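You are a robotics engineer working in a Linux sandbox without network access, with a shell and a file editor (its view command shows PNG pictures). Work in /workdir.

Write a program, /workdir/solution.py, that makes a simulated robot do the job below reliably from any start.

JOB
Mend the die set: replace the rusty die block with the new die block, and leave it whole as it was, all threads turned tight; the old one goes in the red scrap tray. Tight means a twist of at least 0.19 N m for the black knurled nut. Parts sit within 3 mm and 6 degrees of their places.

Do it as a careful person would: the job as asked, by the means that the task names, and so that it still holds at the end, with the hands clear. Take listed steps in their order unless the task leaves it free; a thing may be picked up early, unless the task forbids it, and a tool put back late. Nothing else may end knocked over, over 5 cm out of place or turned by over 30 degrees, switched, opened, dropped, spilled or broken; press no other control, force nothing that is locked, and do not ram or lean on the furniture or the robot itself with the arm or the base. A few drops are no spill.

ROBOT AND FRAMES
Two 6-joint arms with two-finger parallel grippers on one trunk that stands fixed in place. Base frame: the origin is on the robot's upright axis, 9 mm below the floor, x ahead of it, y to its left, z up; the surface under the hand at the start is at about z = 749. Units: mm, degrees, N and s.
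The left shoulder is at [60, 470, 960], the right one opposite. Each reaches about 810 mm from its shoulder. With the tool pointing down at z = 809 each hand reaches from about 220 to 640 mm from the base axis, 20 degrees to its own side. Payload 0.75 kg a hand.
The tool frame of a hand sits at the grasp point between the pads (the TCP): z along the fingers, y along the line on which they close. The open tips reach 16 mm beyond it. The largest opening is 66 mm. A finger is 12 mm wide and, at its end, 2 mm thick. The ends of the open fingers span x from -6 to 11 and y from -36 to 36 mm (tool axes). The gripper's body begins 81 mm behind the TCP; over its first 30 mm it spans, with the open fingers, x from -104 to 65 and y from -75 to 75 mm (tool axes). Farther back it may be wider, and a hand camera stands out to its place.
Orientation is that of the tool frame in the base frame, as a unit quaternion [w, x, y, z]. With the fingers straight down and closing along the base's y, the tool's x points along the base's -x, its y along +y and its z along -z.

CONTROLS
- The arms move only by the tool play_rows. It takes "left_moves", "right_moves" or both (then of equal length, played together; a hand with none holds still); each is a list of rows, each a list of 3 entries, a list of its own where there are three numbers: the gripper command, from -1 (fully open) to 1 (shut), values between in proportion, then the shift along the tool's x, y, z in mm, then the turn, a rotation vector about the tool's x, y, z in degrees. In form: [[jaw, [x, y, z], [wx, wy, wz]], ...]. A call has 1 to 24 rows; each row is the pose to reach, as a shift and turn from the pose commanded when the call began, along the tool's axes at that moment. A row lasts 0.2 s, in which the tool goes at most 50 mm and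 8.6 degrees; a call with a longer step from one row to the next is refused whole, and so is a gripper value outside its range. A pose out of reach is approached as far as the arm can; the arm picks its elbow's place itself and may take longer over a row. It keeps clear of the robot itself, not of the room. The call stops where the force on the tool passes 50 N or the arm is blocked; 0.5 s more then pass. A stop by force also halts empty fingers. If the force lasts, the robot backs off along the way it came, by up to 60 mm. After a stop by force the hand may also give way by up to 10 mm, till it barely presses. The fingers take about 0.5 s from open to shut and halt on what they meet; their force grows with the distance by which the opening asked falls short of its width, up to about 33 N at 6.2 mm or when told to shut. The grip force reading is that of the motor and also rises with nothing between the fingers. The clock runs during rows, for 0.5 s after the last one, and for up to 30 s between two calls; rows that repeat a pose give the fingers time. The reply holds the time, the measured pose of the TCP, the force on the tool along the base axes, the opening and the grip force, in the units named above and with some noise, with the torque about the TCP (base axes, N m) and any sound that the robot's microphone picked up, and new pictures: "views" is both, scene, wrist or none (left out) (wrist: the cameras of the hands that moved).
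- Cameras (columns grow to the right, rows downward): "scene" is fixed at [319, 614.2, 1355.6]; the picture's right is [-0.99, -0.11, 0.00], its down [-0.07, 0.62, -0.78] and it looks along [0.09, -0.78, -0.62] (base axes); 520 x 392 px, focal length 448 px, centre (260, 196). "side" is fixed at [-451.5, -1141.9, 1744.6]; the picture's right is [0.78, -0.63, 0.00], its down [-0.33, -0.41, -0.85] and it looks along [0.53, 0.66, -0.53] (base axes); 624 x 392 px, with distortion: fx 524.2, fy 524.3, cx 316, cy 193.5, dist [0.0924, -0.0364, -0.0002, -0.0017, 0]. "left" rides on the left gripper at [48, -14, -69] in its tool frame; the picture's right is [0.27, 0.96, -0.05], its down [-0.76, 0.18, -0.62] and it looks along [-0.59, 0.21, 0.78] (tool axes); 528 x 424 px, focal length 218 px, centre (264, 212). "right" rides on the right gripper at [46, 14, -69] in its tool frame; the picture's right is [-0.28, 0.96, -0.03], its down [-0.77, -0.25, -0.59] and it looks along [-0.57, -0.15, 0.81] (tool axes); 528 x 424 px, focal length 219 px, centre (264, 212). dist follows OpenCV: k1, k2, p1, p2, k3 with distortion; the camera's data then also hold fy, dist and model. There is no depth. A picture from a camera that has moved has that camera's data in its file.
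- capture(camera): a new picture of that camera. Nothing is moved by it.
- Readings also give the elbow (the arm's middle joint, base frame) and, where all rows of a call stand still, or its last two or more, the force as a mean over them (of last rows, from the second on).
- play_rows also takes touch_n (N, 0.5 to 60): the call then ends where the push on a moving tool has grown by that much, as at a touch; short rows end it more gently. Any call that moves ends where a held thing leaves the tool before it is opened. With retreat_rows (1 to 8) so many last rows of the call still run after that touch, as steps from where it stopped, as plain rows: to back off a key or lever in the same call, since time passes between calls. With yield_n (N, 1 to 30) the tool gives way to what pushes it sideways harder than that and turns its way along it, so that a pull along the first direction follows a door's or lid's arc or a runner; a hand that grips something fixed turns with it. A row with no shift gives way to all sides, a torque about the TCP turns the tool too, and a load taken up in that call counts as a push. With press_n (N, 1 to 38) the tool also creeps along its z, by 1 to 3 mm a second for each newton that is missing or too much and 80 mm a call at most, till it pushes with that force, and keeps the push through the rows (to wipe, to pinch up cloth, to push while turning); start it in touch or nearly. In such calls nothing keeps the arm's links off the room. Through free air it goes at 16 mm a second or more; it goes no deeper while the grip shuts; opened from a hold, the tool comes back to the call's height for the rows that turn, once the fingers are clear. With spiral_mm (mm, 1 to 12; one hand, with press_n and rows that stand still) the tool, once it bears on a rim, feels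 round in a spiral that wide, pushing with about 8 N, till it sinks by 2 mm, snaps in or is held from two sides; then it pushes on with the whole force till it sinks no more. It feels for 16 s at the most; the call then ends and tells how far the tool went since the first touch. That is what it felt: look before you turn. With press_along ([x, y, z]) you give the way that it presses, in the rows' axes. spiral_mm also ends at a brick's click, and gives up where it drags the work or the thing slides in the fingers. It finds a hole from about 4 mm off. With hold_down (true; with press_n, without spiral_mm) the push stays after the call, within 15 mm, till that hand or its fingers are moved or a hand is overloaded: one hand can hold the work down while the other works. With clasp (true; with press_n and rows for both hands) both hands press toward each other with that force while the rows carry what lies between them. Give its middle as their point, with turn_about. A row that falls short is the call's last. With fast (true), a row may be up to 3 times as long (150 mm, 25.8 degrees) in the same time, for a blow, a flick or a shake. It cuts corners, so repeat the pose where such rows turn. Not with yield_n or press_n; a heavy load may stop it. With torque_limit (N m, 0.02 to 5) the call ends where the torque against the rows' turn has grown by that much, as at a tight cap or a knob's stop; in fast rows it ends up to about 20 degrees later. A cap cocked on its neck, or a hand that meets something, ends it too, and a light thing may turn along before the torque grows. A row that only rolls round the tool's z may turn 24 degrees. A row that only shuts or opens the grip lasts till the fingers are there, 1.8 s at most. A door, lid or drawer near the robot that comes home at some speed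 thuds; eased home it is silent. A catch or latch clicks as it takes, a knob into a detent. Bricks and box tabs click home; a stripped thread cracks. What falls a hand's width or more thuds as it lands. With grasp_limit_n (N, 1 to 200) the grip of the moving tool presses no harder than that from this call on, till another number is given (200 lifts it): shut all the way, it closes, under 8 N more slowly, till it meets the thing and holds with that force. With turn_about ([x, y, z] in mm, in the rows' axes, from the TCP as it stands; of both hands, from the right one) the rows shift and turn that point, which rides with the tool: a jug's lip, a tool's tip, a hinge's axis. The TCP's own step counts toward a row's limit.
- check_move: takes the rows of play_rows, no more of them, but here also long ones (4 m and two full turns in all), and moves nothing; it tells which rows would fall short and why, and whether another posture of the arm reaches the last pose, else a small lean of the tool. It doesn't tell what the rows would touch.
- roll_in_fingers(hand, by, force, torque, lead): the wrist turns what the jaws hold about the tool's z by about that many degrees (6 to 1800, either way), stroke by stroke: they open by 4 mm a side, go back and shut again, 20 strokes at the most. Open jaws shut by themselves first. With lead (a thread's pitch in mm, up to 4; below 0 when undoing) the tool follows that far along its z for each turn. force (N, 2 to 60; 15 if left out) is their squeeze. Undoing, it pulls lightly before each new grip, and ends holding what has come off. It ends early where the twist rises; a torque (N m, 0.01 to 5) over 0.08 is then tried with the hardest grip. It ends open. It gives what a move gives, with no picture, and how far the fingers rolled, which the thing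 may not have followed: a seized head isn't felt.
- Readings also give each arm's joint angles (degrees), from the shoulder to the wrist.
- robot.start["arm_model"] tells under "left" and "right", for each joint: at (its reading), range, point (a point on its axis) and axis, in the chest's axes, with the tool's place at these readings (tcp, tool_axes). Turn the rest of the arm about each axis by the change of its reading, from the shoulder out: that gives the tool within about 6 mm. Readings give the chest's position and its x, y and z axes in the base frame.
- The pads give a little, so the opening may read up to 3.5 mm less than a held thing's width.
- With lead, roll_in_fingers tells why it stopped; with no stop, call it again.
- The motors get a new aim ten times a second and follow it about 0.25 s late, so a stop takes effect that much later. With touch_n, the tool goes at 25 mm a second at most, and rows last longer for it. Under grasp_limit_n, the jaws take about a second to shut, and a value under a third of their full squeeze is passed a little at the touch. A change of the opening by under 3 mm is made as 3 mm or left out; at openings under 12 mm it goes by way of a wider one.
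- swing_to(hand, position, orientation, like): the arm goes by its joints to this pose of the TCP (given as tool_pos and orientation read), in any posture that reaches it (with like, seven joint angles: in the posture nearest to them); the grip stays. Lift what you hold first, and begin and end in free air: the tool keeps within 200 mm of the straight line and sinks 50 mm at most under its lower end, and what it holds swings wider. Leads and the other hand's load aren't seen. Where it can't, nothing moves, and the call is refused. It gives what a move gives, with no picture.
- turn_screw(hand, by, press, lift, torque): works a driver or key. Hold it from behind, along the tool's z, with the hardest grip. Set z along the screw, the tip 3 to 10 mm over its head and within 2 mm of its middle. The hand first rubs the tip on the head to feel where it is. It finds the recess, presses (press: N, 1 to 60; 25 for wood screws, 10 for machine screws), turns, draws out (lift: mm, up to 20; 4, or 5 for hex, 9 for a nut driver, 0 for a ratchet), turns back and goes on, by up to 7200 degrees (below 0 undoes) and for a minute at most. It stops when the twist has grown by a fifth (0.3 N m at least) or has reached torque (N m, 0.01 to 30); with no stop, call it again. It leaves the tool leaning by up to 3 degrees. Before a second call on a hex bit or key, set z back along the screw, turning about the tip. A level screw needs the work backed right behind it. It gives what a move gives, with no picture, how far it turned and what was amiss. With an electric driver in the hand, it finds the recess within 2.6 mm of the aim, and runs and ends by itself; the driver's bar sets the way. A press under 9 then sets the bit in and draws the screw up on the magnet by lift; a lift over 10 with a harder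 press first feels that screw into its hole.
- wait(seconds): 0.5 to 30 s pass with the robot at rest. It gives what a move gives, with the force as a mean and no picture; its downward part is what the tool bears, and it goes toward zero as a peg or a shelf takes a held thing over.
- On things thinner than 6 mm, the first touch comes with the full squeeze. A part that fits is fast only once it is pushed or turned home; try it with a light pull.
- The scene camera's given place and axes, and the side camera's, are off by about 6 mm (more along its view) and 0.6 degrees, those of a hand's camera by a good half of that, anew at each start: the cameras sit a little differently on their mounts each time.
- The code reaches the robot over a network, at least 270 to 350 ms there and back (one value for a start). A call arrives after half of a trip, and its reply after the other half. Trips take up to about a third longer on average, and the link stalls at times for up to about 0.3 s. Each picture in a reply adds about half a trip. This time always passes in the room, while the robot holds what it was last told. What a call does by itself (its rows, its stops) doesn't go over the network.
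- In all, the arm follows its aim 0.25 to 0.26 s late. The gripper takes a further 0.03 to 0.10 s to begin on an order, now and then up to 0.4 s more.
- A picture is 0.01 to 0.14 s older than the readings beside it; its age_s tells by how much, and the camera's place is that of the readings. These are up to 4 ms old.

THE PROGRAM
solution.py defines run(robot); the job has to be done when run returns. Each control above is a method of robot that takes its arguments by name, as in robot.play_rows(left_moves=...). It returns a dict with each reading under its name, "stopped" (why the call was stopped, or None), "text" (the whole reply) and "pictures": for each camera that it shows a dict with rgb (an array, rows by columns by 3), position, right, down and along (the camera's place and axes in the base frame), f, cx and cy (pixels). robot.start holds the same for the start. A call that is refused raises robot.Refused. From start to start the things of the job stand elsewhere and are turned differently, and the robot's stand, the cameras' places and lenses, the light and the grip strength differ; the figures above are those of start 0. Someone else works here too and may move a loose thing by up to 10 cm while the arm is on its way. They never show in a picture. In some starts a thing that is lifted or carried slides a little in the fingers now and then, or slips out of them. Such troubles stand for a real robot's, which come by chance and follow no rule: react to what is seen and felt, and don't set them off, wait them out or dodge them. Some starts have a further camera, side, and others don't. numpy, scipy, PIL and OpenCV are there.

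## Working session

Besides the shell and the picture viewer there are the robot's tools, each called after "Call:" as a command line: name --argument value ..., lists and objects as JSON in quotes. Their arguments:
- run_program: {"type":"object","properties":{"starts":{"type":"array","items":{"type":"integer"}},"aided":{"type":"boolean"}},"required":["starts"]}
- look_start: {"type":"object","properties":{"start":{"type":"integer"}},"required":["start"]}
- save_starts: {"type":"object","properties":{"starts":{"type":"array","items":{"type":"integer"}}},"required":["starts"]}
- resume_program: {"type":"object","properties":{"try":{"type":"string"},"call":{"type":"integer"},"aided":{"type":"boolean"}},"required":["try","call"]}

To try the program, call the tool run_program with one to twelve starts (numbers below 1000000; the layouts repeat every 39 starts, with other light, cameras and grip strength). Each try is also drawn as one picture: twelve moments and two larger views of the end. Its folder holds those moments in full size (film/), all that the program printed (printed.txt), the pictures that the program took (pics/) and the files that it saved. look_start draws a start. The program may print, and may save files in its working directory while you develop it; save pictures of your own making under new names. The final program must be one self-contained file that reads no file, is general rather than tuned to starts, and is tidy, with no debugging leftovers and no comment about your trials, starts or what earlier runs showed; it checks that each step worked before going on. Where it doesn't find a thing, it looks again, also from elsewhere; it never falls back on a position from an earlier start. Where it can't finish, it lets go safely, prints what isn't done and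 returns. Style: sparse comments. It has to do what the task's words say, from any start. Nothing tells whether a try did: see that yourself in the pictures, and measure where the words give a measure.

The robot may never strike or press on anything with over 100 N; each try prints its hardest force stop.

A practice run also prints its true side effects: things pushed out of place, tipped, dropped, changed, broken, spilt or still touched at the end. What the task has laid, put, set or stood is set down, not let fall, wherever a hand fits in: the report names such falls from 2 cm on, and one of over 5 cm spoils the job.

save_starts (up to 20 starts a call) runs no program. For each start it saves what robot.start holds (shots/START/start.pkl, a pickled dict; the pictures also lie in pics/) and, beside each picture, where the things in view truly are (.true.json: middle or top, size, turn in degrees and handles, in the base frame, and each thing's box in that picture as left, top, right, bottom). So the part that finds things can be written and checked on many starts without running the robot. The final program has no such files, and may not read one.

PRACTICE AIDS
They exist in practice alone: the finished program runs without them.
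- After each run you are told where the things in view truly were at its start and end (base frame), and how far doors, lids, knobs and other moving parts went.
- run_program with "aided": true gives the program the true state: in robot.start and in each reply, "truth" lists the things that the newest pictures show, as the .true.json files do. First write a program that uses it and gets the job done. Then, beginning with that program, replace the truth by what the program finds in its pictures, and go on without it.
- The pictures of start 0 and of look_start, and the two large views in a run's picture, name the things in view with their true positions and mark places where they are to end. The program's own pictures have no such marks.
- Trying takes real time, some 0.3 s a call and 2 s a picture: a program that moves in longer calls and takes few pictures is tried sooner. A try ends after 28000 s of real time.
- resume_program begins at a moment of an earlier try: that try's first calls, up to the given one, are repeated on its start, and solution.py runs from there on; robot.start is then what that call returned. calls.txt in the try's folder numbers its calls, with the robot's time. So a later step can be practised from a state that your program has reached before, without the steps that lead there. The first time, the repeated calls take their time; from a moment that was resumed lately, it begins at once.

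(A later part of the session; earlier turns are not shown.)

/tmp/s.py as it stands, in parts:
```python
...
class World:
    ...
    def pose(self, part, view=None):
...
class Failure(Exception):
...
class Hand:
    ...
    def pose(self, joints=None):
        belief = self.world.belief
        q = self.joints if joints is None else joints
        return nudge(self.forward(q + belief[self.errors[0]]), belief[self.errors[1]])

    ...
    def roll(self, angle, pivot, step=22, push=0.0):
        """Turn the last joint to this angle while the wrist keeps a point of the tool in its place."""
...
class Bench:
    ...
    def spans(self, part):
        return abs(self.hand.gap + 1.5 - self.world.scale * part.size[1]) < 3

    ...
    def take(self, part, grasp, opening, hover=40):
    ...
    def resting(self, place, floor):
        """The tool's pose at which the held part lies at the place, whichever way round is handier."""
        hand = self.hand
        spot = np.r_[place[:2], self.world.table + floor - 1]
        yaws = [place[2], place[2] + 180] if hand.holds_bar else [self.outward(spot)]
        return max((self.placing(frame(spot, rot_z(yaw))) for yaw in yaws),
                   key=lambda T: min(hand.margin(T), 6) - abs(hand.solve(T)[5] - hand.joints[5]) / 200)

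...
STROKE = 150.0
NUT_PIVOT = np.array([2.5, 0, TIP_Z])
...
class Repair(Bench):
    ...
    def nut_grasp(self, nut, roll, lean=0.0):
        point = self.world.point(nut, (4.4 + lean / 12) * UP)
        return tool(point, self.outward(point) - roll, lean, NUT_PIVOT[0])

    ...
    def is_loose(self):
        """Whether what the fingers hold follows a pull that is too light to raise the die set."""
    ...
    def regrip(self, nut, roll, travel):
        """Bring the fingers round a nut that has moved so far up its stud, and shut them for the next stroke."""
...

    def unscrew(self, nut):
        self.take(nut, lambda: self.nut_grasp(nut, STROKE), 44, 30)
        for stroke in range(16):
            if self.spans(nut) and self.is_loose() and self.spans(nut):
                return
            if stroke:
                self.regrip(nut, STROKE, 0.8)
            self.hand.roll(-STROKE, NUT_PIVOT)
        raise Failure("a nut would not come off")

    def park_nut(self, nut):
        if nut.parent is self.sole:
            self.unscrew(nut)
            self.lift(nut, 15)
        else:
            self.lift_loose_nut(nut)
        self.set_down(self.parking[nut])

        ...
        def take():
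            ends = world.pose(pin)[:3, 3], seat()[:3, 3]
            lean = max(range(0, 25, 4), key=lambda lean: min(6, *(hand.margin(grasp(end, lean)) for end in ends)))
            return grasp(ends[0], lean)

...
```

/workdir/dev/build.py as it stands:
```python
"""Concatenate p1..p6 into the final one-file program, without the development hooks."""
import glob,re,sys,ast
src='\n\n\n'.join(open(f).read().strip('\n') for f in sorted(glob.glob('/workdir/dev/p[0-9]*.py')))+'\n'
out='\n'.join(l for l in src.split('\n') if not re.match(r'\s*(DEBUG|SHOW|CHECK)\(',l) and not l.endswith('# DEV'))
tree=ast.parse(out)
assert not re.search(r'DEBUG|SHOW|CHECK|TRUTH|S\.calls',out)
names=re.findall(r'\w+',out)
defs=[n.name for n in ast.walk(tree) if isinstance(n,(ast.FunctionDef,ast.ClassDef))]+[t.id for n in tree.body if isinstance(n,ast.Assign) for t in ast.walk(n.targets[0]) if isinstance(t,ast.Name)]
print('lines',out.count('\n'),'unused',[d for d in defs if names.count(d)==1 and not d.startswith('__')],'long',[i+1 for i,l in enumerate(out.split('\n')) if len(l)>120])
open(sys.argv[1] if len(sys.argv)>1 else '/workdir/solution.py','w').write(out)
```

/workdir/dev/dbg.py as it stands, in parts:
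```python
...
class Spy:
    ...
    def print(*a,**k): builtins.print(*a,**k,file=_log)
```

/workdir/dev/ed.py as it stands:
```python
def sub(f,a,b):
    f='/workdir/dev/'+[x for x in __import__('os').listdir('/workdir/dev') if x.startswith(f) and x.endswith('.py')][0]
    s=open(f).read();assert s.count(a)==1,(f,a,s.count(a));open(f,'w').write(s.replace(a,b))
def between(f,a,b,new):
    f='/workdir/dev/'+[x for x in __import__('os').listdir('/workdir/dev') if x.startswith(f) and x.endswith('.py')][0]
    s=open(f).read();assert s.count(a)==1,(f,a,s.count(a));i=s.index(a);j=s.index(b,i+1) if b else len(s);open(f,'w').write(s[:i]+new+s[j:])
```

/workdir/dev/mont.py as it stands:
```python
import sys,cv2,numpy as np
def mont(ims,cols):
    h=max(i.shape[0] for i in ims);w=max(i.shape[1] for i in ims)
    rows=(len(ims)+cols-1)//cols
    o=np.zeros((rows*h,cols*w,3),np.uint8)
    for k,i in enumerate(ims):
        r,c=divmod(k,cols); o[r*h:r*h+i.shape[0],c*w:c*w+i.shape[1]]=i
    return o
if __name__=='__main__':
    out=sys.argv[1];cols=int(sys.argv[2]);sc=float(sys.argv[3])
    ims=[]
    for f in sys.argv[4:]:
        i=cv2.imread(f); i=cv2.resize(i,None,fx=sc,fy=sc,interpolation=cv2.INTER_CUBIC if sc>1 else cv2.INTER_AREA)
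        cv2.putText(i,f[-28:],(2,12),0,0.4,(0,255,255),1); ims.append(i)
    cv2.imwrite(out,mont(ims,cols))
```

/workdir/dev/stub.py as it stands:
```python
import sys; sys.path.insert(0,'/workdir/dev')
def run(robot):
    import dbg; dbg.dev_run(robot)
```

Call:
run_program --starts '[115,201,202,203,205,206,207,208,209,210,211,212]'

```text
start 115: the program ran to its end; ended at 1057 s after 623 calls; force stops 0; side effects: none; picture: runs/033_start115/film.png
truly, at the start (base frame, mm): die set sole middle [500.0, -67.0, 779.0], turned -63.0 degrees; new die block middle [469.0, -384.0, 771.0], turned -176.0 degrees; punch pin middle [500.0, -67.0, 777.0], turned -63.0 degrees; punch pin middle [552.0, -170.0, 777.0], turned -63.0 degrees; blue retainer middle [500.0, -67.0, 798.0], turned -63.0 degrees; black knurled nut middle [474.0, -15.0, 813.0], turned 99.0 degrees; black knurled nut middle [526.0, -119.0, 812.0], turned 113.0 degrees; rusty die block middle [500.0, -67.0, 768.0], turned -63.0 degrees; red scrap tray top [451.0, 188.0, 753.0], turned -87.0 degrees; red scrap tray middle [451.0, 188.0, 768.0], turned -87.0 degrees; spares board middle [479.0, -449.0, 760.0], turned -83.0 degrees
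truly, at the end (base frame, mm): die set sole middle [491.0, -60.0, 779.0], turned -67.0 degrees; new die block middle [492.0, -60.0, 768.0], turned -67.0 degrees; punch pin middle [536.0, -166.0, 777.0], turned -67.0 degrees; blue retainer middle [491.0, -60.0, 798.0], turned -67.0 degrees; black knurled nut middle [469.0, -7.0, 811.0], turned 23.0 degrees; black knurled nut middle [514.0, -113.0, 811.0], turned -31.0 degrees; rusty die block middle [456.0, 185.0, 761.0], turned 2.0 degrees; red scrap tray top [451.0, 188.0, 753.0], turned -87.0 degrees; spares board middle [479.0, -449.0, 760.0], turned -83.0 degrees; red scrap tray middle [451.0, 188.0, 768.0], turned -87.0 degrees

start 201: the program ran to its end; ended at 1472 s after 833 calls; force stops 0; side effects: none; picture: runs/033_start201/film.png
truly, at the start (base frame, mm): die set sole middle [490.0, -60.0, 770.0], turned -95.0 degrees; new die block middle [458.0, -295.0, 762.0], turned 178.0 degrees; punch pin middle [499.0, 57.0, 768.0], turned -95.0 degrees; punch pin middle [490.0, -60.0, 768.0], turned -95.0 degrees; punch pin middle [480.0, -176.0, 768.0], turned -95.0 degrees; blue retainer middle [490.0, -60.0, 789.0], turned -95.0 degrees; black knurled nut middle [495.0, -1.0, 802.0], turned -95.0 degrees; black knurled nut middle [485.0, -118.0, 802.0], turned -95.0 degrees; rusty die block middle [490.0, -60.0, 758.0], turned -95.0 degrees; red scrap tray top [466.0, 285.0, 744.0], turned -92.0 degrees; red scrap tray middle [466.0, 285.0, 758.0], turned -92.0 degrees; spares board middle [450.0, -373.0, 751.0], turned -97.0 degrees
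truly, at the end (base frame, mm): die set sole middle [492.0, -59.0, 770.0], turned -95.0 degrees; new die block middle [492.0, -59.0, 758.0], turned -95.0 degrees; punch pin middle [503.0, 57.0, 768.0], turned -54.0 degrees; punch pin middle [481.0, -175.0, 768.0], turned -72.0 degrees; blue retainer middle [492.0, -58.0, 789.0], turned 85.0 degrees; black knurled nut middle [497.0, 0.0, 802.0], turned 159.0 degrees; black knurled nut middle [487.0, -117.0, 802.0], turned -109.0 degrees; rusty die block middle [467.0, 281.0, 752.0], turned -2.0 degrees; red scrap tray top [466.0, 285.0, 744.0], turned -92.0 degrees; spares board middle [450.0, -373.0, 751.0], turned -97.0 degrees; red scrap tray middle [466.0, 285.0, 758.0], turned -92.0 degrees

start 202: the program ran to its end; ended at 1118 s after 663 calls; force stops 0; side effects: none; picture: runs/033_start202/film.png
truly, at the start (base frame, mm): die set sole middle [452.0, -51.0, 773.0], turned -110.0 degrees; new die block middle [502.0, -388.0, 764.0], turned 133.0 degrees; punch pin middle [485.0, 43.0, 771.0], turned -110.0 degrees; punch pin middle [452.0, -51.0, 771.0], turned -110.0 degrees; punch pin middle [418.0, -145.0, 771.0], turned -110.0 degrees; blue retainer middle [452.0, -51.0, 790.0], turned -110.0 degrees; black knurled nut middle [469.0, -4.0, 801.0], turned -1.0 degrees; black knurled nut middle [435.0, -98.0, 801.0], turned -25.0 degrees; rusty die block middle [452.0, -51.0, 763.0], turned -110.0 degrees; red scrap tray top [545.0, 234.0, 750.0], turned -82.0 degrees; red scrap tray middle [545.0, 234.0, 763.0], turned -82.0 degrees; spares board middle [424.0, -454.0, 757.0], turned -106.0 degrees; die set leaflet middle [733.0, -100.0, 879.0], turned -92.0 degrees
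truly, at the end (base frame, mm): die set sole middle [452.0, -48.0, 773.0], turned -109.0 degrees; new die block middle [452.0, -48.0, 763.0], turned -109.0 degrees; punch pin middle [485.0, 47.0, 771.0], turned -94.0 degrees; punch pin middle [452.0, -48.0, 771.0], turned -117.0 degrees; punch pin middle [419.0, -143.0, 771.0], turned -103.0 degrees; blue retainer middle [452.0, -47.0, 790.0], turned -109.0 degrees; black knurled nut middle [469.0, -1.0, 801.0], turned -10.0 degrees; black knurled nut middle [436.0, -95.0, 801.0], turned -43.0 degrees; rusty die block middle [546.0, 232.0, 757.0], turned 8.0 degrees; red scrap tray top [545.0, 234.0, 751.0], turned -82.0 degrees; spares board middle [424.0, -454.0, 757.0], turned -106.0 degrees; red scrap tray middle [545.0, 234.0, 763.0], turned -82.0 degrees

start 203: the program ran to its end; ended at 1178 s after 713 calls; force stops 0; side effects: none; picture: runs/033_start203/film.png
truly, at the start (base frame, mm): die set sole middle [440.0, 32.0, 778.0], turned -40.0 degrees; new die block middle [447.0, -297.0, 770.0], turned 11.0 degrees; blue retainer middle [440.0, 32.0, 796.0], turned -40.0 degrees; black knurled nut middle [398.0, 67.0, 808.0], turned -40.0 degrees; black knurled nut middle [482.0, -3.0, 808.0], turned -40.0 degrees; rusty die block middle [440.0, 32.0, 767.0], turned -40.0 degrees; red scrap tray top [457.0, 306.0, 753.0], turned -109.0 degrees; red scrap tray middle [457.0, 306.0, 767.0], turned -109.0 degrees
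truly, at the end (base frame, mm): die set sole middle [450.0, 29.0, 778.0], turned -41.0 degrees; new die block middle [450.0, 29.0, 767.0], turned -41.0 degrees; blue retainer middle [451.0, 29.0, 796.0], turned -41.0 degrees; black knurled nut middle [409.0, 65.0, 808.0], turned 44.0 degrees; black knurled nut middle [492.0, -7.0, 808.0], turned 44.0 degrees; rusty die block middle [455.0, 301.0, 761.0], turned -20.0 degrees; red scrap tray top [457.0, 306.0, 753.0], turned -109.0 degrees; spares board middle [421.0, -350.0, 760.0], turned -83.0 degrees; red scrap tray middle [457.0, 306.0, 767.0], turned -109.0 degrees

start 205: the program ran to its end; ended at 1146 s after 664 calls; force stops 0; side effects: none; picture: runs/033_start205/film.png
truly, at the start (base frame, mm): die set sole middle [366.0, 122.0, 766.0], turned -77.0 degrees; new die block middle [432.0, -183.0, 751.0], turned 161.0 degrees; punch pin middle [342.0, 226.0, 764.0], turned -77.0 degrees; punch pin middle [366.0, 122.0, 764.0], turned -77.0 degrees; punch pin middle [390.0, 19.0, 764.0], turned -77.0 degrees; blue retainer middle [366.0, 122.0, 784.0], turned -77.0 degrees; black knurled nut middle [354.0, 174.0, 796.0], turned -174.0 degrees; black knurled nut middle [378.0, 71.0, 797.0], turned 112.0 degrees; rusty die block middle [366.0, 122.0, 755.0], turned -77.0 degrees; red scrap tray top [393.0, 371.0, 742.0], turned -89.0 degrees; red scrap tray middle [393.0, 371.0, 755.0], turned -89.0 degrees; die set leaflet middle [641.0, 68.0, 871.0], turned -87.0 degrees
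truly, at the end (base frame, mm): die set sole middle [368.0, 116.0, 766.0], turned -78.0 degrees; new die block middle [368.0, 116.0, 755.0], turned -78.0 degrees; punch pin middle [346.0, 219.0, 764.0], turned -25.0 degrees; punch pin middle [368.0, 116.0, 764.0], turned 7.0 degrees; punch pin middle [390.0, 13.0, 764.0], turned -10.0 degrees; blue retainer middle [368.0, 116.0, 784.0], turned -78.0 degrees; black knurled nut middle [357.0, 168.0, 795.0], turned 113.0 degrees; black knurled nut middle [379.0, 64.0, 795.0], turned 87.0 degrees; rusty die block middle [398.0, 367.0, 750.0], turned 0.0 degrees; red scrap tray top [393.0, 371.0, 742.0], turned -89.0 degrees; red scrap tray middle [393.0, 371.0, 755.0], turned -89.0 degrees; spares board middle [529.0, -343.0, 749.0], turned -112.0 degrees

start 206: the program ran to its end; ended at 1135 s after 713 calls; force stops 0; side effects: none; picture: runs/033_start206/film.png
truly, at the start (base frame, mm): die set sole middle [471.0, -155.0, 776.0], turned -167.0 degrees; new die block middle [495.0, -456.0, 767.0], turned 5.0 degrees; punch pin middle [370.0, -178.0, 774.0], turned -167.0 degrees; blue retainer middle [471.0, -155.0, 793.0], turned -167.0 degrees; black knurled nut middle [522.0, -143.0, 805.0], turned -167.0 degrees; black knurled nut middle [421.0, -166.0, 805.0], turned -88.0 degrees; rusty die block middle [471.0, -155.0, 766.0], turned -167.0 degrees; red scrap tray top [599.0, 126.0, 753.0], turned -95.0 degrees; die set leaflet middle [736.0, -199.0, 882.0], turned -100.0 degrees; spares board middle [512.0, -526.0, 759.0], turned -112.0 degrees; red scrap tray middle [599.0, 126.0, 766.0], turned -95.0 degrees
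truly, at the end (base frame, mm): die set sole middle [474.0, -160.0, 776.0], turned -167.0 degrees; new die block middle [475.0, -159.0, 766.0], turned -167.0 degrees; blue retainer middle [474.0, -159.0, 793.0], turned -167.0 degrees; black knurled nut middle [525.0, -148.0, 805.0], turned -8.0 degrees; black knurled nut middle [424.0, -171.0, 805.0], turned 83.0 degrees; rusty die block middle [600.0, 125.0, 760.0], turned 175.0 degrees; red scrap tray top [599.0, 126.0, 753.0], turned -95.0 degrees; spares board middle [512.0, -526.0, 759.0], turned -112.0 degrees

start 207: the program ran to its end; ended at 841 s after 489 calls; force stops 0; side effects: none; picture: runs/033_start207/film.png
truly, at the start (base frame, mm): die set sole middle [491.0, -71.0, 775.0], turned -85.0 degrees; new die block middle [470.0, -276.0, 767.0], turned -175.0 degrees; blue retainer middle [491.0, -71.0, 793.0], turned -85.0 degrees; black knurled nut middle [486.0, -16.0, 806.0], turned -85.0 degrees; black knurled nut middle [496.0, -126.0, 806.0], turned -85.0 degrees; rusty die block middle [491.0, -71.0, 764.0], turned -85.0 degrees; red scrap tray top [382.0, 322.0, 750.0], turned -78.0 degrees; red scrap tray middle [382.0, 322.0, 764.0], turned -78.0 degrees; spares board middle [471.0, -358.0, 757.0], turned -85.0 degrees; die set leaflet middle [715.0, -5.0, 879.0], turned -88.0 degrees
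truly, at the end (base frame, mm): die set sole middle [360.0, -90.0, 775.0], turned -100.0 degrees; new die block middle [360.0, -89.0, 764.0], turned -100.0 degrees; blue retainer middle [360.0, -90.0, 793.0], turned -99.0 degrees; black knurled nut middle [369.0, -35.0, 806.0], turned 177.0 degrees; black knurled nut middle [407.0, -511.0, 760.0], turned -15.0 degrees; rusty die block middle [291.0, -26.0, 754.0], turned -93.0 degrees; red scrap tray top [382.0, 322.0, 750.0], turned -78.0 degrees; red scrap tray middle [382.0, 322.0, 764.0], turned -78.0 degrees; spares board middle [471.0, -358.0, 757.0], turned -85.0 degrees
FAILED screw_nuts_on 485 Failure('the nut was not found')

start 208: the program ran to its end; ended at 1193 s after 722 calls; force stops 0; side effects: none; picture: runs/033_start208/film.png
truly, at the start (base frame, mm): die set sole middle [372.0, -103.0, 769.0], turned -81.0 degrees; new die block middle [505.0, -433.0, 760.0], turned -17.0 degrees; punch pin middle [388.0, -204.0, 767.0], turned -81.0 degrees; blue retainer middle [372.0, -103.0, 786.0], turned -81.0 degrees; black knurled nut middle [363.0, -52.0, 797.0], turned -81.0 degrees; black knurled nut middle [380.0, -154.0, 798.0], turned -37.0 degrees; rusty die block middle [372.0, -103.0, 759.0], turned -81.0 degrees; red scrap tray top [505.0, 260.0, 746.0], turned -107.0 degrees; red scrap tray middle [505.0, 260.0, 759.0], turned -107.0 degrees
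truly, at the end (base frame, mm): die set sole middle [373.0, -103.0, 769.0], turned -82.0 degrees; new die block middle [373.0, -103.0, 759.0], turned -82.0 degrees; punch pin middle [388.0, -205.0, 767.0], turned -80.0 degrees; blue retainer middle [374.0, -103.0, 786.0], turned -82.0 degrees; black knurled nut middle [366.0, -52.0, 797.0], turned 115.0 degrees; black knurled nut middle [381.0, -154.0, 797.0], turned -16.0 degrees; rusty die block middle [504.0, 259.0, 753.0], turned -17.0 degrees; red scrap tray top [505.0, 260.0, 746.0], turned -107.0 degrees; spares board middle [454.0, -465.0, 752.0], turned -88.0 degrees; red scrap tray middle [505.0, 260.0, 759.0], turned -107.0 degrees

start 209: the program ran to its end; ended at 1196 s after 698 calls; force stops 0; side effects: none; picture: runs/033_start209/film.png
truly, at the start (base frame, mm): die set sole middle [395.0, 36.0, 775.0], turned -99.0 degrees; new die block middle [484.0, -288.0, 767.0], turned -37.0 degrees; punch pin middle [411.0, 140.0, 773.0], turned -99.0 degrees; blue retainer middle [395.0, 36.0, 793.0], turned -99.0 degrees; black knurled nut middle [403.0, 88.0, 806.0], turned 56.0 degrees; black knurled nut middle [388.0, -15.0, 804.0], turned -99.0 degrees; rusty die block middle [395.0, 36.0, 765.0], turned -99.0 degrees; red scrap tray top [440.0, 288.0, 752.0], turned -92.0 degrees; red scrap tray middle [440.0, 288.0, 765.0], turned -92.0 degrees; spares board middle [419.0, -314.0, 758.0], turned -85.0 degrees; die set leaflet middle [692.0, -19.0, 881.0], turned -90.0 degrees
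truly, at the end (base frame, mm): die set sole middle [393.0, 39.0, 775.0], turned -96.0 degrees; new die block middle [393.0, 38.0, 765.0], turned -96.0 degrees; punch pin middle [404.0, 142.0, 773.0], turned -101.0 degrees; blue retainer middle [393.0, 39.0, 793.0], turned -96.0 degrees; black knurled nut middle [399.0, 91.0, 804.0], turned -55.0 degrees; black knurled nut middle [388.0, -13.0, 804.0], turned 17.0 degrees; rusty die block middle [442.0, 285.0, 759.0], turned -2.0 degrees; red scrap tray top [441.0, 288.0, 752.0], turned -92.0 degrees; spares board middle [419.0, -314.0, 758.0], turned -85.0 degrees; red scrap tray middle [441.0, 288.0, 765.0], turned -92.0 degrees

start 210: the program ran to its end; ended at 1088 s after 656 calls; force stops 0; side effects: none; picture: runs/033_start210/film.png
truly, at the start (base frame, mm): die set sole middle [441.0, 32.0, 763.0], turned -122.0 degrees; new die block middle [426.0, -233.0, 743.0], turned -175.0 degrees; punch pin middle [496.0, 120.0, 761.0], turned -122.0 degrees; punch pin middle [441.0, 32.0, 761.0], turned -122.0 degrees; punch pin middle [385.0, -56.0, 761.0], turned -122.0 degrees; blue retainer middle [441.0, 32.0, 780.0], turned -122.0 degrees; black knurled nut middle [468.0, 76.0, 792.0], turned 94.0 degrees; black knurled nut middle [413.0, -12.0, 792.0], turned -122.0 degrees; rusty die block middle [441.0, 32.0, 753.0], turned -122.0 degrees; red scrap tray top [422.0, 352.0, 740.0], turned -102.0 degrees; red scrap tray middle [422.0, 352.0, 753.0], turned -102.0 degrees; die set leaflet middle [705.0, -67.0, 868.0], turned -91.0 degrees; spares board middle [367.0, -437.0, 746.0], turned -112.0 degrees
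truly, at the end (base frame, mm): die set sole middle [443.0, 34.0, 763.0], turned -122.0 degrees; new die block middle [444.0, 34.0, 753.0], turned -122.0 degrees; punch pin middle [499.0, 123.0, 761.0], turned -129.0 degrees; punch pin middle [444.0, 34.0, 761.0], turned -119.0 degrees; punch pin middle [389.0, -54.0, 761.0], turned -117.0 degrees; blue retainer middle [443.0, 35.0, 780.0], turned -122.0 degrees; black knurled nut middle [471.0, 79.0, 792.0], turned 67.0 degrees; black knurled nut middle [416.0, -10.0, 792.0], turned 141.0 degrees; rusty die block middle [423.0, 348.0, 747.0], turned -12.0 degrees; red scrap tray top [422.0, 352.0, 740.0], turned -102.0 degrees; spares board middle [367.0, -437.0, 746.0], turned -112.0 degrees; red scrap tray middle [422.0, 352.0, 753.0], turned -102.0 degrees

start 211: the program ran to its end; ended at 1226 s after 750 calls; force stops 0; side effects: none; picture: runs/033_start211/film.png
truly, at the start (base frame, mm): die set sole middle [415.0, -47.0, 762.0], turned -46.0 degrees; new die block middle [400.0, -312.0, 754.0], turned 49.0 degrees; punch pin middle [345.0, 27.0, 760.0], turned -46.0 degrees; blue retainer middle [415.0, -47.0, 779.0], turned -46.0 degrees; black knurled nut middle [380.0, -10.0, 790.0], turned 62.0 degrees; black knurled nut middle [451.0, -84.0, 791.0], turned -128.0 degrees; rusty die block middle [415.0, -47.0, 752.0], turned -46.0 degrees; red scrap tray top [408.0, 251.0, 739.0], turned -99.0 degrees; red scrap tray middle [408.0, 251.0, 752.0], turned -99.0 degrees; spares board middle [460.0, -353.0, 745.0], turned -90.0 degrees; die set leaflet middle [660.0, 55.0, 868.0], turned -95.0 degrees
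truly, at the end (base frame, mm): die set sole middle [414.0, -45.0, 762.0], turned -48.0 degrees; new die block middle [414.0, -45.0, 752.0], turned -48.0 degrees; punch pin middle [483.0, -121.0, 760.0], turned 4.0 degrees; blue retainer middle [414.0, -45.0, 779.0], turned 132.0 degrees; black knurled nut middle [380.0, -7.0, 790.0], turned -103.0 degrees; black knurled nut middle [449.0, -83.0, 790.0], turned 161.0 degrees; rusty die block middle [410.0, 248.0, 746.0], turned -9.0 degrees; red scrap tray top [408.0, 251.0, 739.0], turned -99.0 degrees; spares board middle [460.0, -353.0, 745.0], turned -90.0 degrees; red scrap tray middle [408.0, 251.0, 752.0], turned -99.0 degrees

start 212: the program ran to its end; ended at 1118 s after 675 calls; force stops 0; side effects: none; picture: runs/033_start212/film.png
truly, at the start (base frame, mm): die set sole middle [456.0, -34.0, 759.0], turned -95.0 degrees; new die block middle [424.0, -247.0, 752.0], turned 12.0 degrees; blue retainer middle [456.0, -34.0, 776.0], turned -95.0 degrees; black knurled nut middle [461.0, 16.0, 789.0], turned -6.0 degrees; black knurled nut middle [452.0, -85.0, 787.0], turned -95.0 degrees; rusty die block middle [456.0, -34.0, 749.0], turned -95.0 degrees; red scrap tray top [468.0, 299.0, 737.0], turned -81.0 degrees; spares board middle [495.0, -326.0, 743.0], turned -91.0 degrees; red scrap tray middle [468.0, 299.0, 749.0], turned -81.0 degrees
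truly, at the end (base frame, mm): die set sole middle [458.0, -39.0, 759.0], turned -96.0 degrees; new die block middle [458.0, -40.0, 749.0], turned -96.0 degrees; punch pin middle [447.0, -140.0, 757.0], turned -79.0 degrees; blue retainer middle [459.0, -39.0, 776.0], turned -96.0 degrees; black knurled nut middle [464.0, 11.0, 787.0], turned 6.0 degrees; black knurled nut middle [453.0, -90.0, 787.0], turned 155.0 degrees; rusty die block middle [470.0, 298.0, 744.0], turned -172.0 degrees; red scrap tray top [468.0, 299.0, 737.0], turned -81.0 degrees; red scrap tray middle [468.0, 299.0, 749.0], turned -81.0 degrees; spares board middle [495.0, -326.0, 743.0], turned -91.0 degrees
```

```bash
cd /workdir && python dev/summ.py 033 500; grep -h "^label\|^slot" runs/033*/log.txt | cut -c1-70 | sed 's/np.int64//g' | paste - -; grep parking runs/033_start207/log.txt; grep -B12 Traceback runs/033_start207/log.txt | cut -c1-150; ls runs/033_start207/pics/*.png | tail -12; python dev/mont.py /tmp/m.png 3 0.9 $(ls runs/033_start207/pics/*.png | tail -9 | head -6)
```

```text
start115 [29, 116, 37, 46, 78, 44, 218, 36, 19] lines 8 on 2 snug ['1340', '1340']
      310:TEXT 316 stopped in row 5 (right hand): the held thing left; 310:STOP; 310:DROPPED; 320:SITS retainer None 3 47 False ; 322:SITS retainer 0 4 131 False ; 324:SITS retainer 60 2 90 False ; 568:FOUND die set [11, -11, 0, 0, 0, 1]
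start201 [34, 169, 43, 109, 87, 26, 308, 40, 17] lines 14 on 2 snug ['1840', '1820']
      471:LOST nut; 471:FOUND nut [-104, 40, 0, 0, 0, 14]; 630:SITS nut None 40 67 True ; 776:SITS nut None 49 67 True 
start202 [40, 128, 60, 45, 87, 28, 216, 39, 20] lines 8 on 2 snug ['1220', '1220', '1240']
      179:TEXT 180 stopped in row 6 (right hand): the held thing left; 179:STOP; 179:DROPPED; 184:SITS retainer None 48 110 True ; 186:SITS retainer 0 3 157 True ; 188:SITS retainer 60 0 93 True ; 567:LOW; 604:FOUND die set [10, -1, 0, 0, 0, 5]
start203 [40, 158, 42, 44, 84, 22, 276, 32, 15] lines 8 on 2 snug ['1760', '1780']
      009:FOUND die set [-10, 13, -1, 0, 0, 2]; 666:SITS nut None 42 67 True 
start205 [51, 142, 37, 47, 70, 25, 245, 30, 17] lines 8 on 2 snug ['1600', '1620']
      019:FOUND die set [-11, 4, -3, 0, 0, -3]; 494:SITS nut None 36 67 True ; 617:SITS nut None 50 67 True 
start206 [33, 160, 42, 40, 87, 29, 264, 42, 16] lines 8 on 2 snug ['1660', '1660']
start207 [32, 140, 38, 41, 82, 29] lines 7 on 1 snug ['1220']
      461:LOST nut
start208 [21, 183, 37, 46, 75, 26, 259, 73, 2] lines 8 on 2 snug ['1560', '1560']
      388:SITS retainer None 91 123 True ; 514:SITS nut None 40 67 True ; 518:LOST nut; 518:FOUND nut [-51, -32, 0, 0, 0, -27]; 647:FOUND die set [-10, -2, 0, 0, 0, 1]
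start209 [39, 142, 38, 64, 79, 28, 258, 35, 15] lines 10 on 2 snug ['1700', '1700']
start210 [34, 150, 37, 41, 78, 22, 238, 35, 21] lines 8 on 2 snug ['1560', '1540']
      476:SITS nut None 49 67 True ; 600:SITS nut None 47 67 True 
start211 [35, 164, 33, 38, 83, 29, 314, 36, 18] lines 8 on 2 snug ['1900', '1920', '1940', '1920']
      696:FOUND die set [11, -7, 0, 0, 0, 1]
start212 [30, 136, 41, 47, 78, 26, 261, 39, 17] lines 8 on 2 snug ['1520', '1540', '1560', '1580']
      492:SITS nut None 44 67 True 
label Counter({-1: (278), 1: (0)})	slot [0. 0.] [ 460.13 -378.6  -176.05]
label Counter({-1: (296), 1: (0)})	slot [0. 0.] [ 456.85 -294.66  178.62]
label Counter({-1: (296), 1: (0)})	slot [0. 0.] [ 502.2  -381.6   133.23]
label Counter({-1: (286), 1: (0)})	slot [0.33 0.54] [ 454.94 -296.83   10.25]
label Counter({-1: (355), 1: (0)})	slot [0. 0.] [ 441.12 -185.07  174.73]
label Counter({-1: (259), 1: (0)})	slot [0.   0.01] [ 495.16 -461.6     4.97]
label Counter({-1: (287), 1: (0)})	slot [0. 0.] [ 470.08 -273.88 -174.42]
label Counter({-1: (296), 1: (0)})	slot [0.66 1.1 ] [ 508.7  -439.26  -18.09]
label Counter({-1: (413), 1: (0)})	slot [1.13 2.42] [ 482.4  -290.53  -36.99]
label Counter({-1: (259), 1: (0)})	slot [0. 0.] [ 427.25 -232.83 -174.68]
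label Counter({-1: (293), 1: (0)})	slot [0.01 0.01] [ 389.99 -306.29   48.63]
label Counter({-1: (295), 1: (0)})	slot [0.98 1.57] [ 429.23 -243.24   12.36]
parking [array([294.13, -20.48, -91.13]), array([ 451.51,  -87.75, -106.51]), array([ 490.72, -169.06, -103.23]), array([ 406.5 , -529.51,  -58.58])] -178.1343147277918
  tight 0.15 24.9 [] []
  tight 0.22 24.9 [] []
  tight 0.28 24.9 [] []
  tight 0.36 24.9 [] []
  tight 0.43 24.9 [] []
   f458 die:129/132(x18/20) retainer:112/138(x19/31) 
SITS nut None 57 67 True [ 0.17  0.25  0.01 -0.09  0.02 -0.  ]
   f461 nut:20/67 
   f461 nut:13/67 
LOST nut
cand nut [ 402. -514.] 0 ['43/67 x43/67'] 8
cand nut [ 415. -515.] 0 ['36/67 x36/67'] 1
Traceback (most recent call last):
runs/033_start207/pics/509_right.png
runs/033_start207/pics/512_right.png
runs/033_start207/pics/514_right.png
runs/033_start207/pics/517_right.png
runs/033_start207/pics/520_right.png
runs/033_start207/pics/522_right.png
runs/033_start207/pics/525_right.png
runs/033_start207/pics/528_right.png
runs/033_start207/pics/531_right.png
runs/033_start207/pics/533_right.png
runs/033_start207/pics/535_right.png
runs/033_start207/pics/537_right.png
```

View /tmp/m.png

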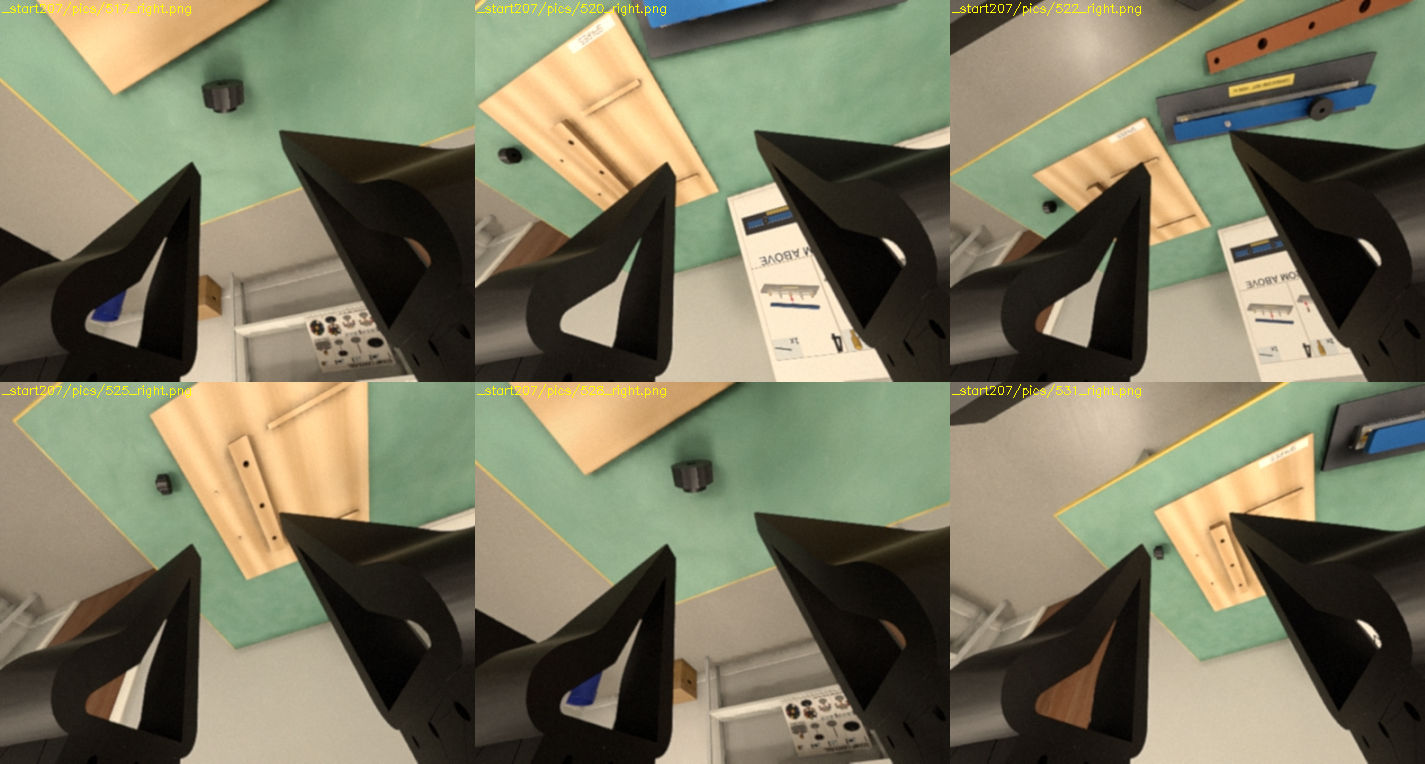

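```bash
cd /workdir && grep -n "set nut" -B4 -A3 runs/033_start207/log.txt | cut -c1-140 | tail -9; n=$(grep "== nuts done" runs/033_start207/log.txt | awk '{print $5}'); awk -v n=$n '$1>=n-13 && $1<=n+2' runs/033_start207/trace.txt | sed 's/sag \[[^]]*\]//' | cut -c1-260; ls runs/033_start207/pics/*.png | xargs -n1 basename | sed -n 14,40p | tr '\n' ' '; grep -h "^set nut" runs/02[78]*/log.txt runs/03[13]*/log.txt | tr -d '[]' | awk '{printf "%s/%s/%s ",$5,$6,$7}'
```

```text
--
46-   f147 die:76/77(x9/9) retainer:57/60(x8/10) nut:51/67 
47-  rise 0.5 -18.5 24.9
48-   f156 die:76/77(x8/9) retainer:57/58(x9/10) nut:55/67 
49-  rise 8.4 -7.1 24.9
50:set nut [-1.07  0.32 -0.07  0.12  0.15 -0.14] 24.9
51-== nuts done: call 172 t 332 k 1.021
52-   f176 die:156/156(x22/22) retainer:101/111(x10/19) 
53-take retainer [-0.45  0.5  -0.7  -0.71 -0.8  -0.13] 21.8
159 r n2 j-0.3 p [ 356.9 -139.6  822.8] q [ 48.3  29.1  95.5  -0.7  55.6 147.4] q-c [-0.02  0.48 -0.05 -0.15  0.06  0.03]  g 41.7 0.0 F [5.8, 5.5, -0.5] M [-0.12, 0.2, -0.01] follow<aim<settle<regrip
160 r n2 j-0.3 p [ 356.1 -138.9  822.9] q [ 48.3  29.1  95.5  -0.4  55.5 147.2] q-c [ 0.03  0.42  0.03 -0.2  -0.15  0.52]  g 41.7 0.0 F [-2.2, 0.2, -2.1] M [0.15, -0.21, 0.03] follow<aim<settle<regrip
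161 r n3 j1.0 p [ 356.  -138.9  822.9] q [ 48.3  29.1  95.6  -0.3  55.5 146.9] q-c [-0.01  0.4   0.06 -0.05 -0.17  0.12]  g 24.9 30.0 F [3.3, 4.9, 0.4] M [-0.13, 0.09, -0.03] grip<regrip<unscrew<park_nut
162 r n14 j1.0 p [ 354.3 -137.2  823.6] q [  48.3   29.1   95.4    0.6   55.7 -149.4] q-c [ 0.    0.43 -0.13  0.11  0.16  0.93]  g 24.9 31.0 F [4.9, 5.8, -0.2] M [-0.17, 0.21, -0.04] follow<roll<unscrew<park_nut
163 r n2 j1.0 p [ 355.3 -135.9  832. ] q [  48.3   27.9   95.5    0.6   55.9 -149.6] q-c [ 0.01  1.71  0.06  0.    0.26 -0.21]  g 24.9 31.0 F [0.9, 1.8, -7.1] M [0.2, -0.17, 0.0] follow<is_loose<unscrew<park_nut
164 r n1 j1.0 p [ 355.1 -136.   832.2] q [  48.3   27.9   95.6    0.6   55.9 -149.6] q-c [ 0.01  0.4   0.05 -0.    0.1   0.01]  g 24.9 30.8 F [-4.8, -4.6, -0.8] M [0.11, -0.01, -0.04] follow<relax<is_loose<unscrew
165 r n4 j1.0 p [ 355.5 -136.   853.7] q [  48.3   25.7   94.4    0.5   59.  -149.5] q-c [ 0.15  1.73  0.36  0.08 -0.17  0.07]  g 24.9 31.2 F [-0.5, -0.8, -7.0] M [0.2, -0.15, -0.02] follow<move<lift<park_nut
166 r n24 j1.0 p [ 387.1 -383.3  859.3] q [ 14.9   8.7 120.2  -0.   50.8 -53.6] q-c [ 0.33  1.01 -0.35  0.46  0.49 -0.21]  g 24.9 31.1 F [11.3, 3.2, -3.7] M [-0.05, 0.26, 0.01] follow<move<go<travel
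167 r n15 j1.0 p [ 405.1 -527.6  854. ] q [ -9.4  11.8 117.   -0.1  52.3  -2.7] q-c [ 0.22 -0.41  0.66  0.86 -0.18 -0.71]  g 24.9 30.8 F [-10.5, 2.3, 0.0] M [0.01, -0.28, -0.01] follow<move<go<travel
168 r n4 j1.0 p [ 406.7 -528.2  800. ] q [ -9.5  19.1 119.2  -0.1  42.3  -2.6] q-c [ 0.14 -0.65 -0.44  0.88  0.28 -0.65]  g 24.9 31.6 F [2.6, 0.0, 5.0] M [0.08, 0.24, 0.0] follow<move<go<travel
169 r n5 j1.0 p [ 405.5 -529.6  775.3] q [ -9.5  22.8 119.8  -0.7  38.1  -2.3] q-c [-0.06 -0.78 -0.29  0.29  0.34 -0.35]  g 24.9 30.5 F [2.6, -0.6, 5.4] M [0.08, 0.24, 0.0] follow<move<set_down<park_nut
170 r n1 j1.0 p [ 405.6 -529.4  775.4] q [ -9.6  22.8 119.8  -0.5  38.2  -2.5] q-c [-0.03  0.45 -0.03  0.18  0.14 -0.18]  g 24.9 31.3 F [6.6, -1.2, -3.1] M [-0.02, 0.21, -0.01] follow<relax<let_go<set_down
171 r n3 j-0.3 p [ 405.6 -529.3  775.4] q [ -9.6  22.8 119.8  -0.5  38.2  -2.5] q-c [-0.01  0.45 -0.02  0.18  0.14 -0.16]  g 44.0 0.0 F [3.0, -0.4, -2.5] M [-0.06, 0.1, -0.01] grip<let_go<set_down<park_nut
172 r n4 j-0.3 p [ 405.4 -530.1  824.4] q [ -9.7  15.3 118.9  -0.4  46.1  -2.8] q-c [-0.16  0.85  0.62  0.32  0.05 -0.7 ]  g 44.0 0.0 F [-0.9, 1.0, -8.1] M [-0.1, -0.27, 0.0] follow<move<let_go<set_down
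173 r n2 j-0.4 p [ 403.  -529.7  856.8] q [ -9.7  10.8 117.8  -0.3  51.8  -2.9] q-c [-0.    1.25  0.98  0.22 -0.26 -0.46]  g 47.0 0.0 F [0.0, 0.0, -7.3] M [0.02, -0.26, -0.04] follow<move<go<travel
174 r n14 j-0.4 p [369.6 -85.2 848.5] q [ 51.9  35.6  78.1  -1.8  67.4 -30.6] q-c [-0.62 -0.06  1.09 -0.57 -0.42  0.08]  g 47.0 0.0 F [-9.5, -13.7, -0.1] M [0.17, -0.23, -0.01] follow<move<go<travel
043_right.png 047_right.png 062_right.png 074_right.png 088_right.png 098_right.png 109_right.png 132_right.png 148_right.png 158_right.png 169_right.png 179_right.png 189_right.png 211_right.png 222_right.png 234_right.png 240_right.png 252_right.png 256_right.png 261_right.png 277_right.png 279_right.png 284_right.png 291_right.png 296_right.png 305_right.png 307_right.png -1.03/0.2/-0.03 -0.2/0.01/0.08 1.35/0.23/0.22 -2.34/0.11/-0.24 -0.17/0.31/0.03 -0.69/0.06/-0.04 -0.31/-0.21/-0.02 -1.25/-0.24/0.33 0.12/0.2/0.06 0.76/-0.01/0.04 -1.62/0.07/0.35 -0.19/-0.1/0.42 0.6/-0.06/0.11 -1.16/0.02/0.7 0.55/-0.18/0.13 -0.52/-0.03/0.18 0.87/0.44/0.13 -1.01/-0.41/0.53 -1.6/-0.12/0.5 0.25/0.02/-0.15 -0.29/-0.34/0.11 0.1/-0.19/-0.12 1.22/0.07/0.04 -0.52/0.02/0.22 -0.32/0.2/0.02 0.7/-0.21/0.05 -1.74/0.1/0.06 0.37/-0.04/-0.02 -0.25/0.41/0.05 -3.59/-0.28/0.09 -0.07/0.13/0.19 0.22/-0.15/0.27 -1.01/-0.22/0.37 0.14/0.07/-0.16 0.58/0.08/0.13 0.49/-0.24/0.1 0.74/-0./-0.02 -0.62/-0.06/0.33 0.4/0.02/-0.02 -1.48/-0.7/0.41 1.02/0.19/0.32 -0.22/0.03/0.15 -0.06/0./-0. -1.59/0.07/0.24 -0.51/-0.33/0.4 0.25/-0.1/0.17 -1.24/-0.01/0.25 0.14/0.06/0.13 -0.26/0.28/-0.02 -0.15/0.14/-0.08 0.34/0.02/0.16 -1.04/-0.24/0.27 0.48/0.02/-0.11 -0.18/0.28/0.28 -0.49/-0.11/0.08 -0.34/0.2/0.36 0.47/0.11/0.14 0.81/0.01/0.37 -0.79/-0.06/0.22 0.02/0.15/0.08 -1.96/-0.37/0.23 -1.35/-0.24/0.27 -0.48/0.13/0.22 -0.32/-0.1/0.2 -1.25/-0.47/0.37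 -1.03/-0.18/0.18 -0.01/-0.21/-0.05 0.51/-0.06/-0.08 -0.39/-0.07/-0.16 0.12/0.11/-0.11 -1.66/0.05/0.04 0.67/-0.17/0.18 -0.6/-0.04/0.16 1.3/0.03/-0.18 0.62/-0.02/0.25 -1.11/-0.05/0.01 0.71/0.15/-0.3 -0.68/0.06/0.15 -0.52/0.14/0.23 0.38/0.07/0.21 2.16/0.24/-0.06 0.11/0.21/-0.04 1.21/0.1/-0.27 0.26/-0.03/0.09 -1./-0.04/0.16 -0.07/0.12/0.15 -1.04/0.09/0.25 -1.07/0.07/0.01 0.53/0.22/0.11 -0.14/-0.01/0.12 0.14/0.19/0.22 -0.65/-0.42/0.45 -1.49/-0.04/0.12 -0.94/-0.07/0.01 -1.29/-0.18/0.32 1.23/-0.06/-0.05 
```

```bash
cd /workdir && python dev/mont.py /tmp/m.png 3 0.8 runs/033_start207/pics/{252,256,261}_right.png runs/033_start207/pics/{509,512,514}_right.png; grep -h "^FOUND nut" runs/033*/log.txt
```

```text
FOUND nut [-104.1    39.85   -0.23   -0.      0.     14.29] []
FOUND nut [-51.12 -32.    -0.21   0.01  -0.   -27.11] []
```

View /tmp/m.png

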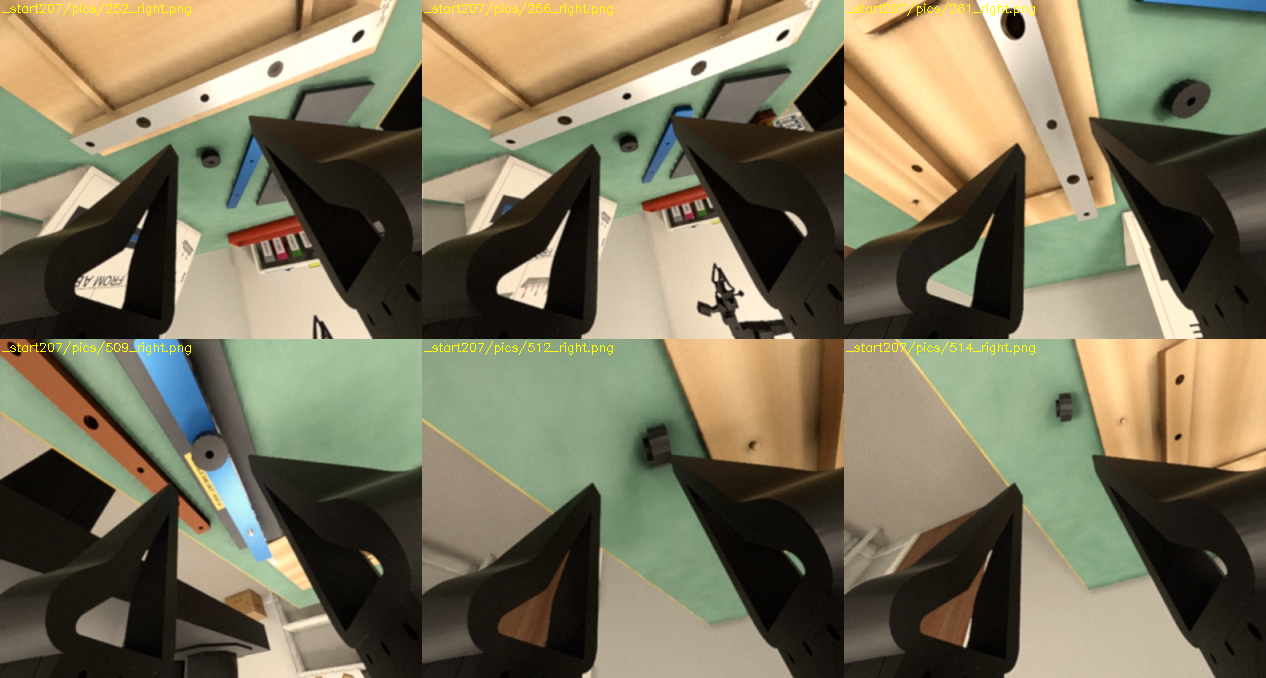

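```bash
cd /workdir && sed -n 168,174p runs/033_start207/calls.txt | cut -c1-420; cat > solution.py <<'E'
def run(robot):
    def show(tag):
        r=robot.capture(camera='right')
        print(tag,[(t.get('centre'),t.get('tilt')) for t in r.get('truth') or [] if 'nut' in t['name']])
    z=[0,0,0]
    show('held')
    robot.play_rows(right_moves=[[-1/3,z,z]]*3);show('open')
    robot.play_rows(right_moves=[[-1/3,[0,0,-d],z] for d in(20,35,50,50)]);show('up')
    robot.wait(seconds=10);show('later')
E
```

```text
168 325.2 s play_rows
169 327.1 s play_rows
170 328.2 s play_rows
171 329.9 s play_rows
172 331.6 s play_rows
173 332.9 s play_rows
174 336.6 s play_rows
```

Call:
resume_program --try "033_start207" --call 170 --aided true

```text
start 207: the program ran to its end; ended at 345 s after 7 calls; force stops 0; side effects: none; picture: runs/034_start207/film.png
truly, at the start (base frame, mm): die set sole middle [491.0, -71.0, 775.0], turned -85.0 degrees; new die block middle [470.0, -276.0, 767.0], turned -175.0 degrees; blue retainer middle [491.0, -71.0, 793.0], turned -85.0 degrees; black knurled nut middle [486.0, -16.0, 806.0], turned -85.0 degrees; black knurled nut middle [496.0, -126.0, 806.0], turned -85.0 degrees; rusty die block middle [491.0, -71.0, 764.0], turned -85.0 degrees; red scrap tray top [382.0, 322.0, 750.0], turned -78.0 degrees; red scrap tray middle [382.0, 322.0, 764.0], turned -78.0 degrees; spares board middle [471.0, -358.0, 757.0], turned -85.0 degrees; die set leaflet middle [715.0, -5.0, 879.0], turned -88.0 degrees
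truly, at the end (base frame, mm): die set sole middle [366.0, -85.0, 775.0], turned -101.0 degrees; new die block middle [470.0, -276.0, 767.0], turned -175.0 degrees; blue retainer middle [366.0, -85.0, 793.0], turned -101.0 degrees; black knurled nut middle [487.0, -173.0, 754.0], turned 72.0 degrees; black knurled nut middle [407.0, -511.0, 760.0], turned -15.0 degrees; rusty die block middle [365.0, -84.0, 764.0], turned -101.0 degrees; red scrap tray top [382.0, 322.0, 750.0], turned -78.0 degrees; spares board middle [471.0, -358.0, 757.0], turned -85.0 degrees; red scrap tray middle [382.0, 322.0, 764.0], turned -78.0 degrees
held [([487.0, -173.0, 754.0], 0), ([402.0, -529.0, 764.0], 1)]
open [([487.0, -173.0, 754.0], 0), ([406.0, -516.0, 759.0], 70)]
up [([487.0, -173.0, 754.0], 0), ([407.0, -511.0, 760.0], 90)]
later [([487.0, -173.0, 754.0], 0), ([407.0, -511.0, 760.0], 90)]
```

```bash
cd /workdir/dev && cat > /tmp/e.py <<'E'
from ed import *
between('p6','    def unscrew(','    def park_nut(','''    def unscrew(self, nut):
        hand = self.hand
        self.take(nut, lambda: self.nut_grasp(nut, STROKE), 44, 30)
        gripped_at = hand.pose()[2, 3]
        for stroke in range(16):
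            if self.spans(nut) and self.is_loose() and self.spans(nut):
                nut.origin[2, 3] += (hand.pose()[2, 3] - gripped_at) / self.world.scale
                return
            if stroke:
                self.regrip(nut, STROKE, 0.8)
                gripped_at = hand.pose()[2, 3]
            hand.roll(-STROKE, NUT_PIVOT)
        raise Failure("a nut would not come off")

''')
sub('p6','self.world.table + floor - 1]','self.world.table + floor - (1 if hand.holds_bar else 2.5)]')
E
PYTHONPATH=. python /tmp/e.py && python build.py /tmp/s.py && cd .. && cp dev/stub.py solution.py; for k in "retainer" "rusty die block"; do grep -h "^set $k" runs/03[13]*/log.txt | sed 's/.*\[//' | awk '{printf "%s ",$3}'; echo; done
```

```text
lines 1847 unused ['run'] long []
1.45 4.14 0.82 2.41 1.14 3.34 0.27 1.34 3.52 1.69 1.55 2.78 2.7 1.48 1.89 1.64 3.32 1.14 0.55 1.35 1.12 1.72 1.48 2.58 
1.21 2.33 2.11 2.21 3.07 1.52 0.66 1.43 1.23 1.52 1.97 2.01 1.44 1.86 1.9 0.16 0.99 2.33 1.24 2.01 2.31 1.69 2.92 2.49 2.03 1.37 1.75 1.28 2.35 2.18 0.54 1.89 2.25 2.43 1.21 1.81 1.71 0.33 1.58 2.67 1.76 2.4 1.43 1.69 1.89 4.16 
```

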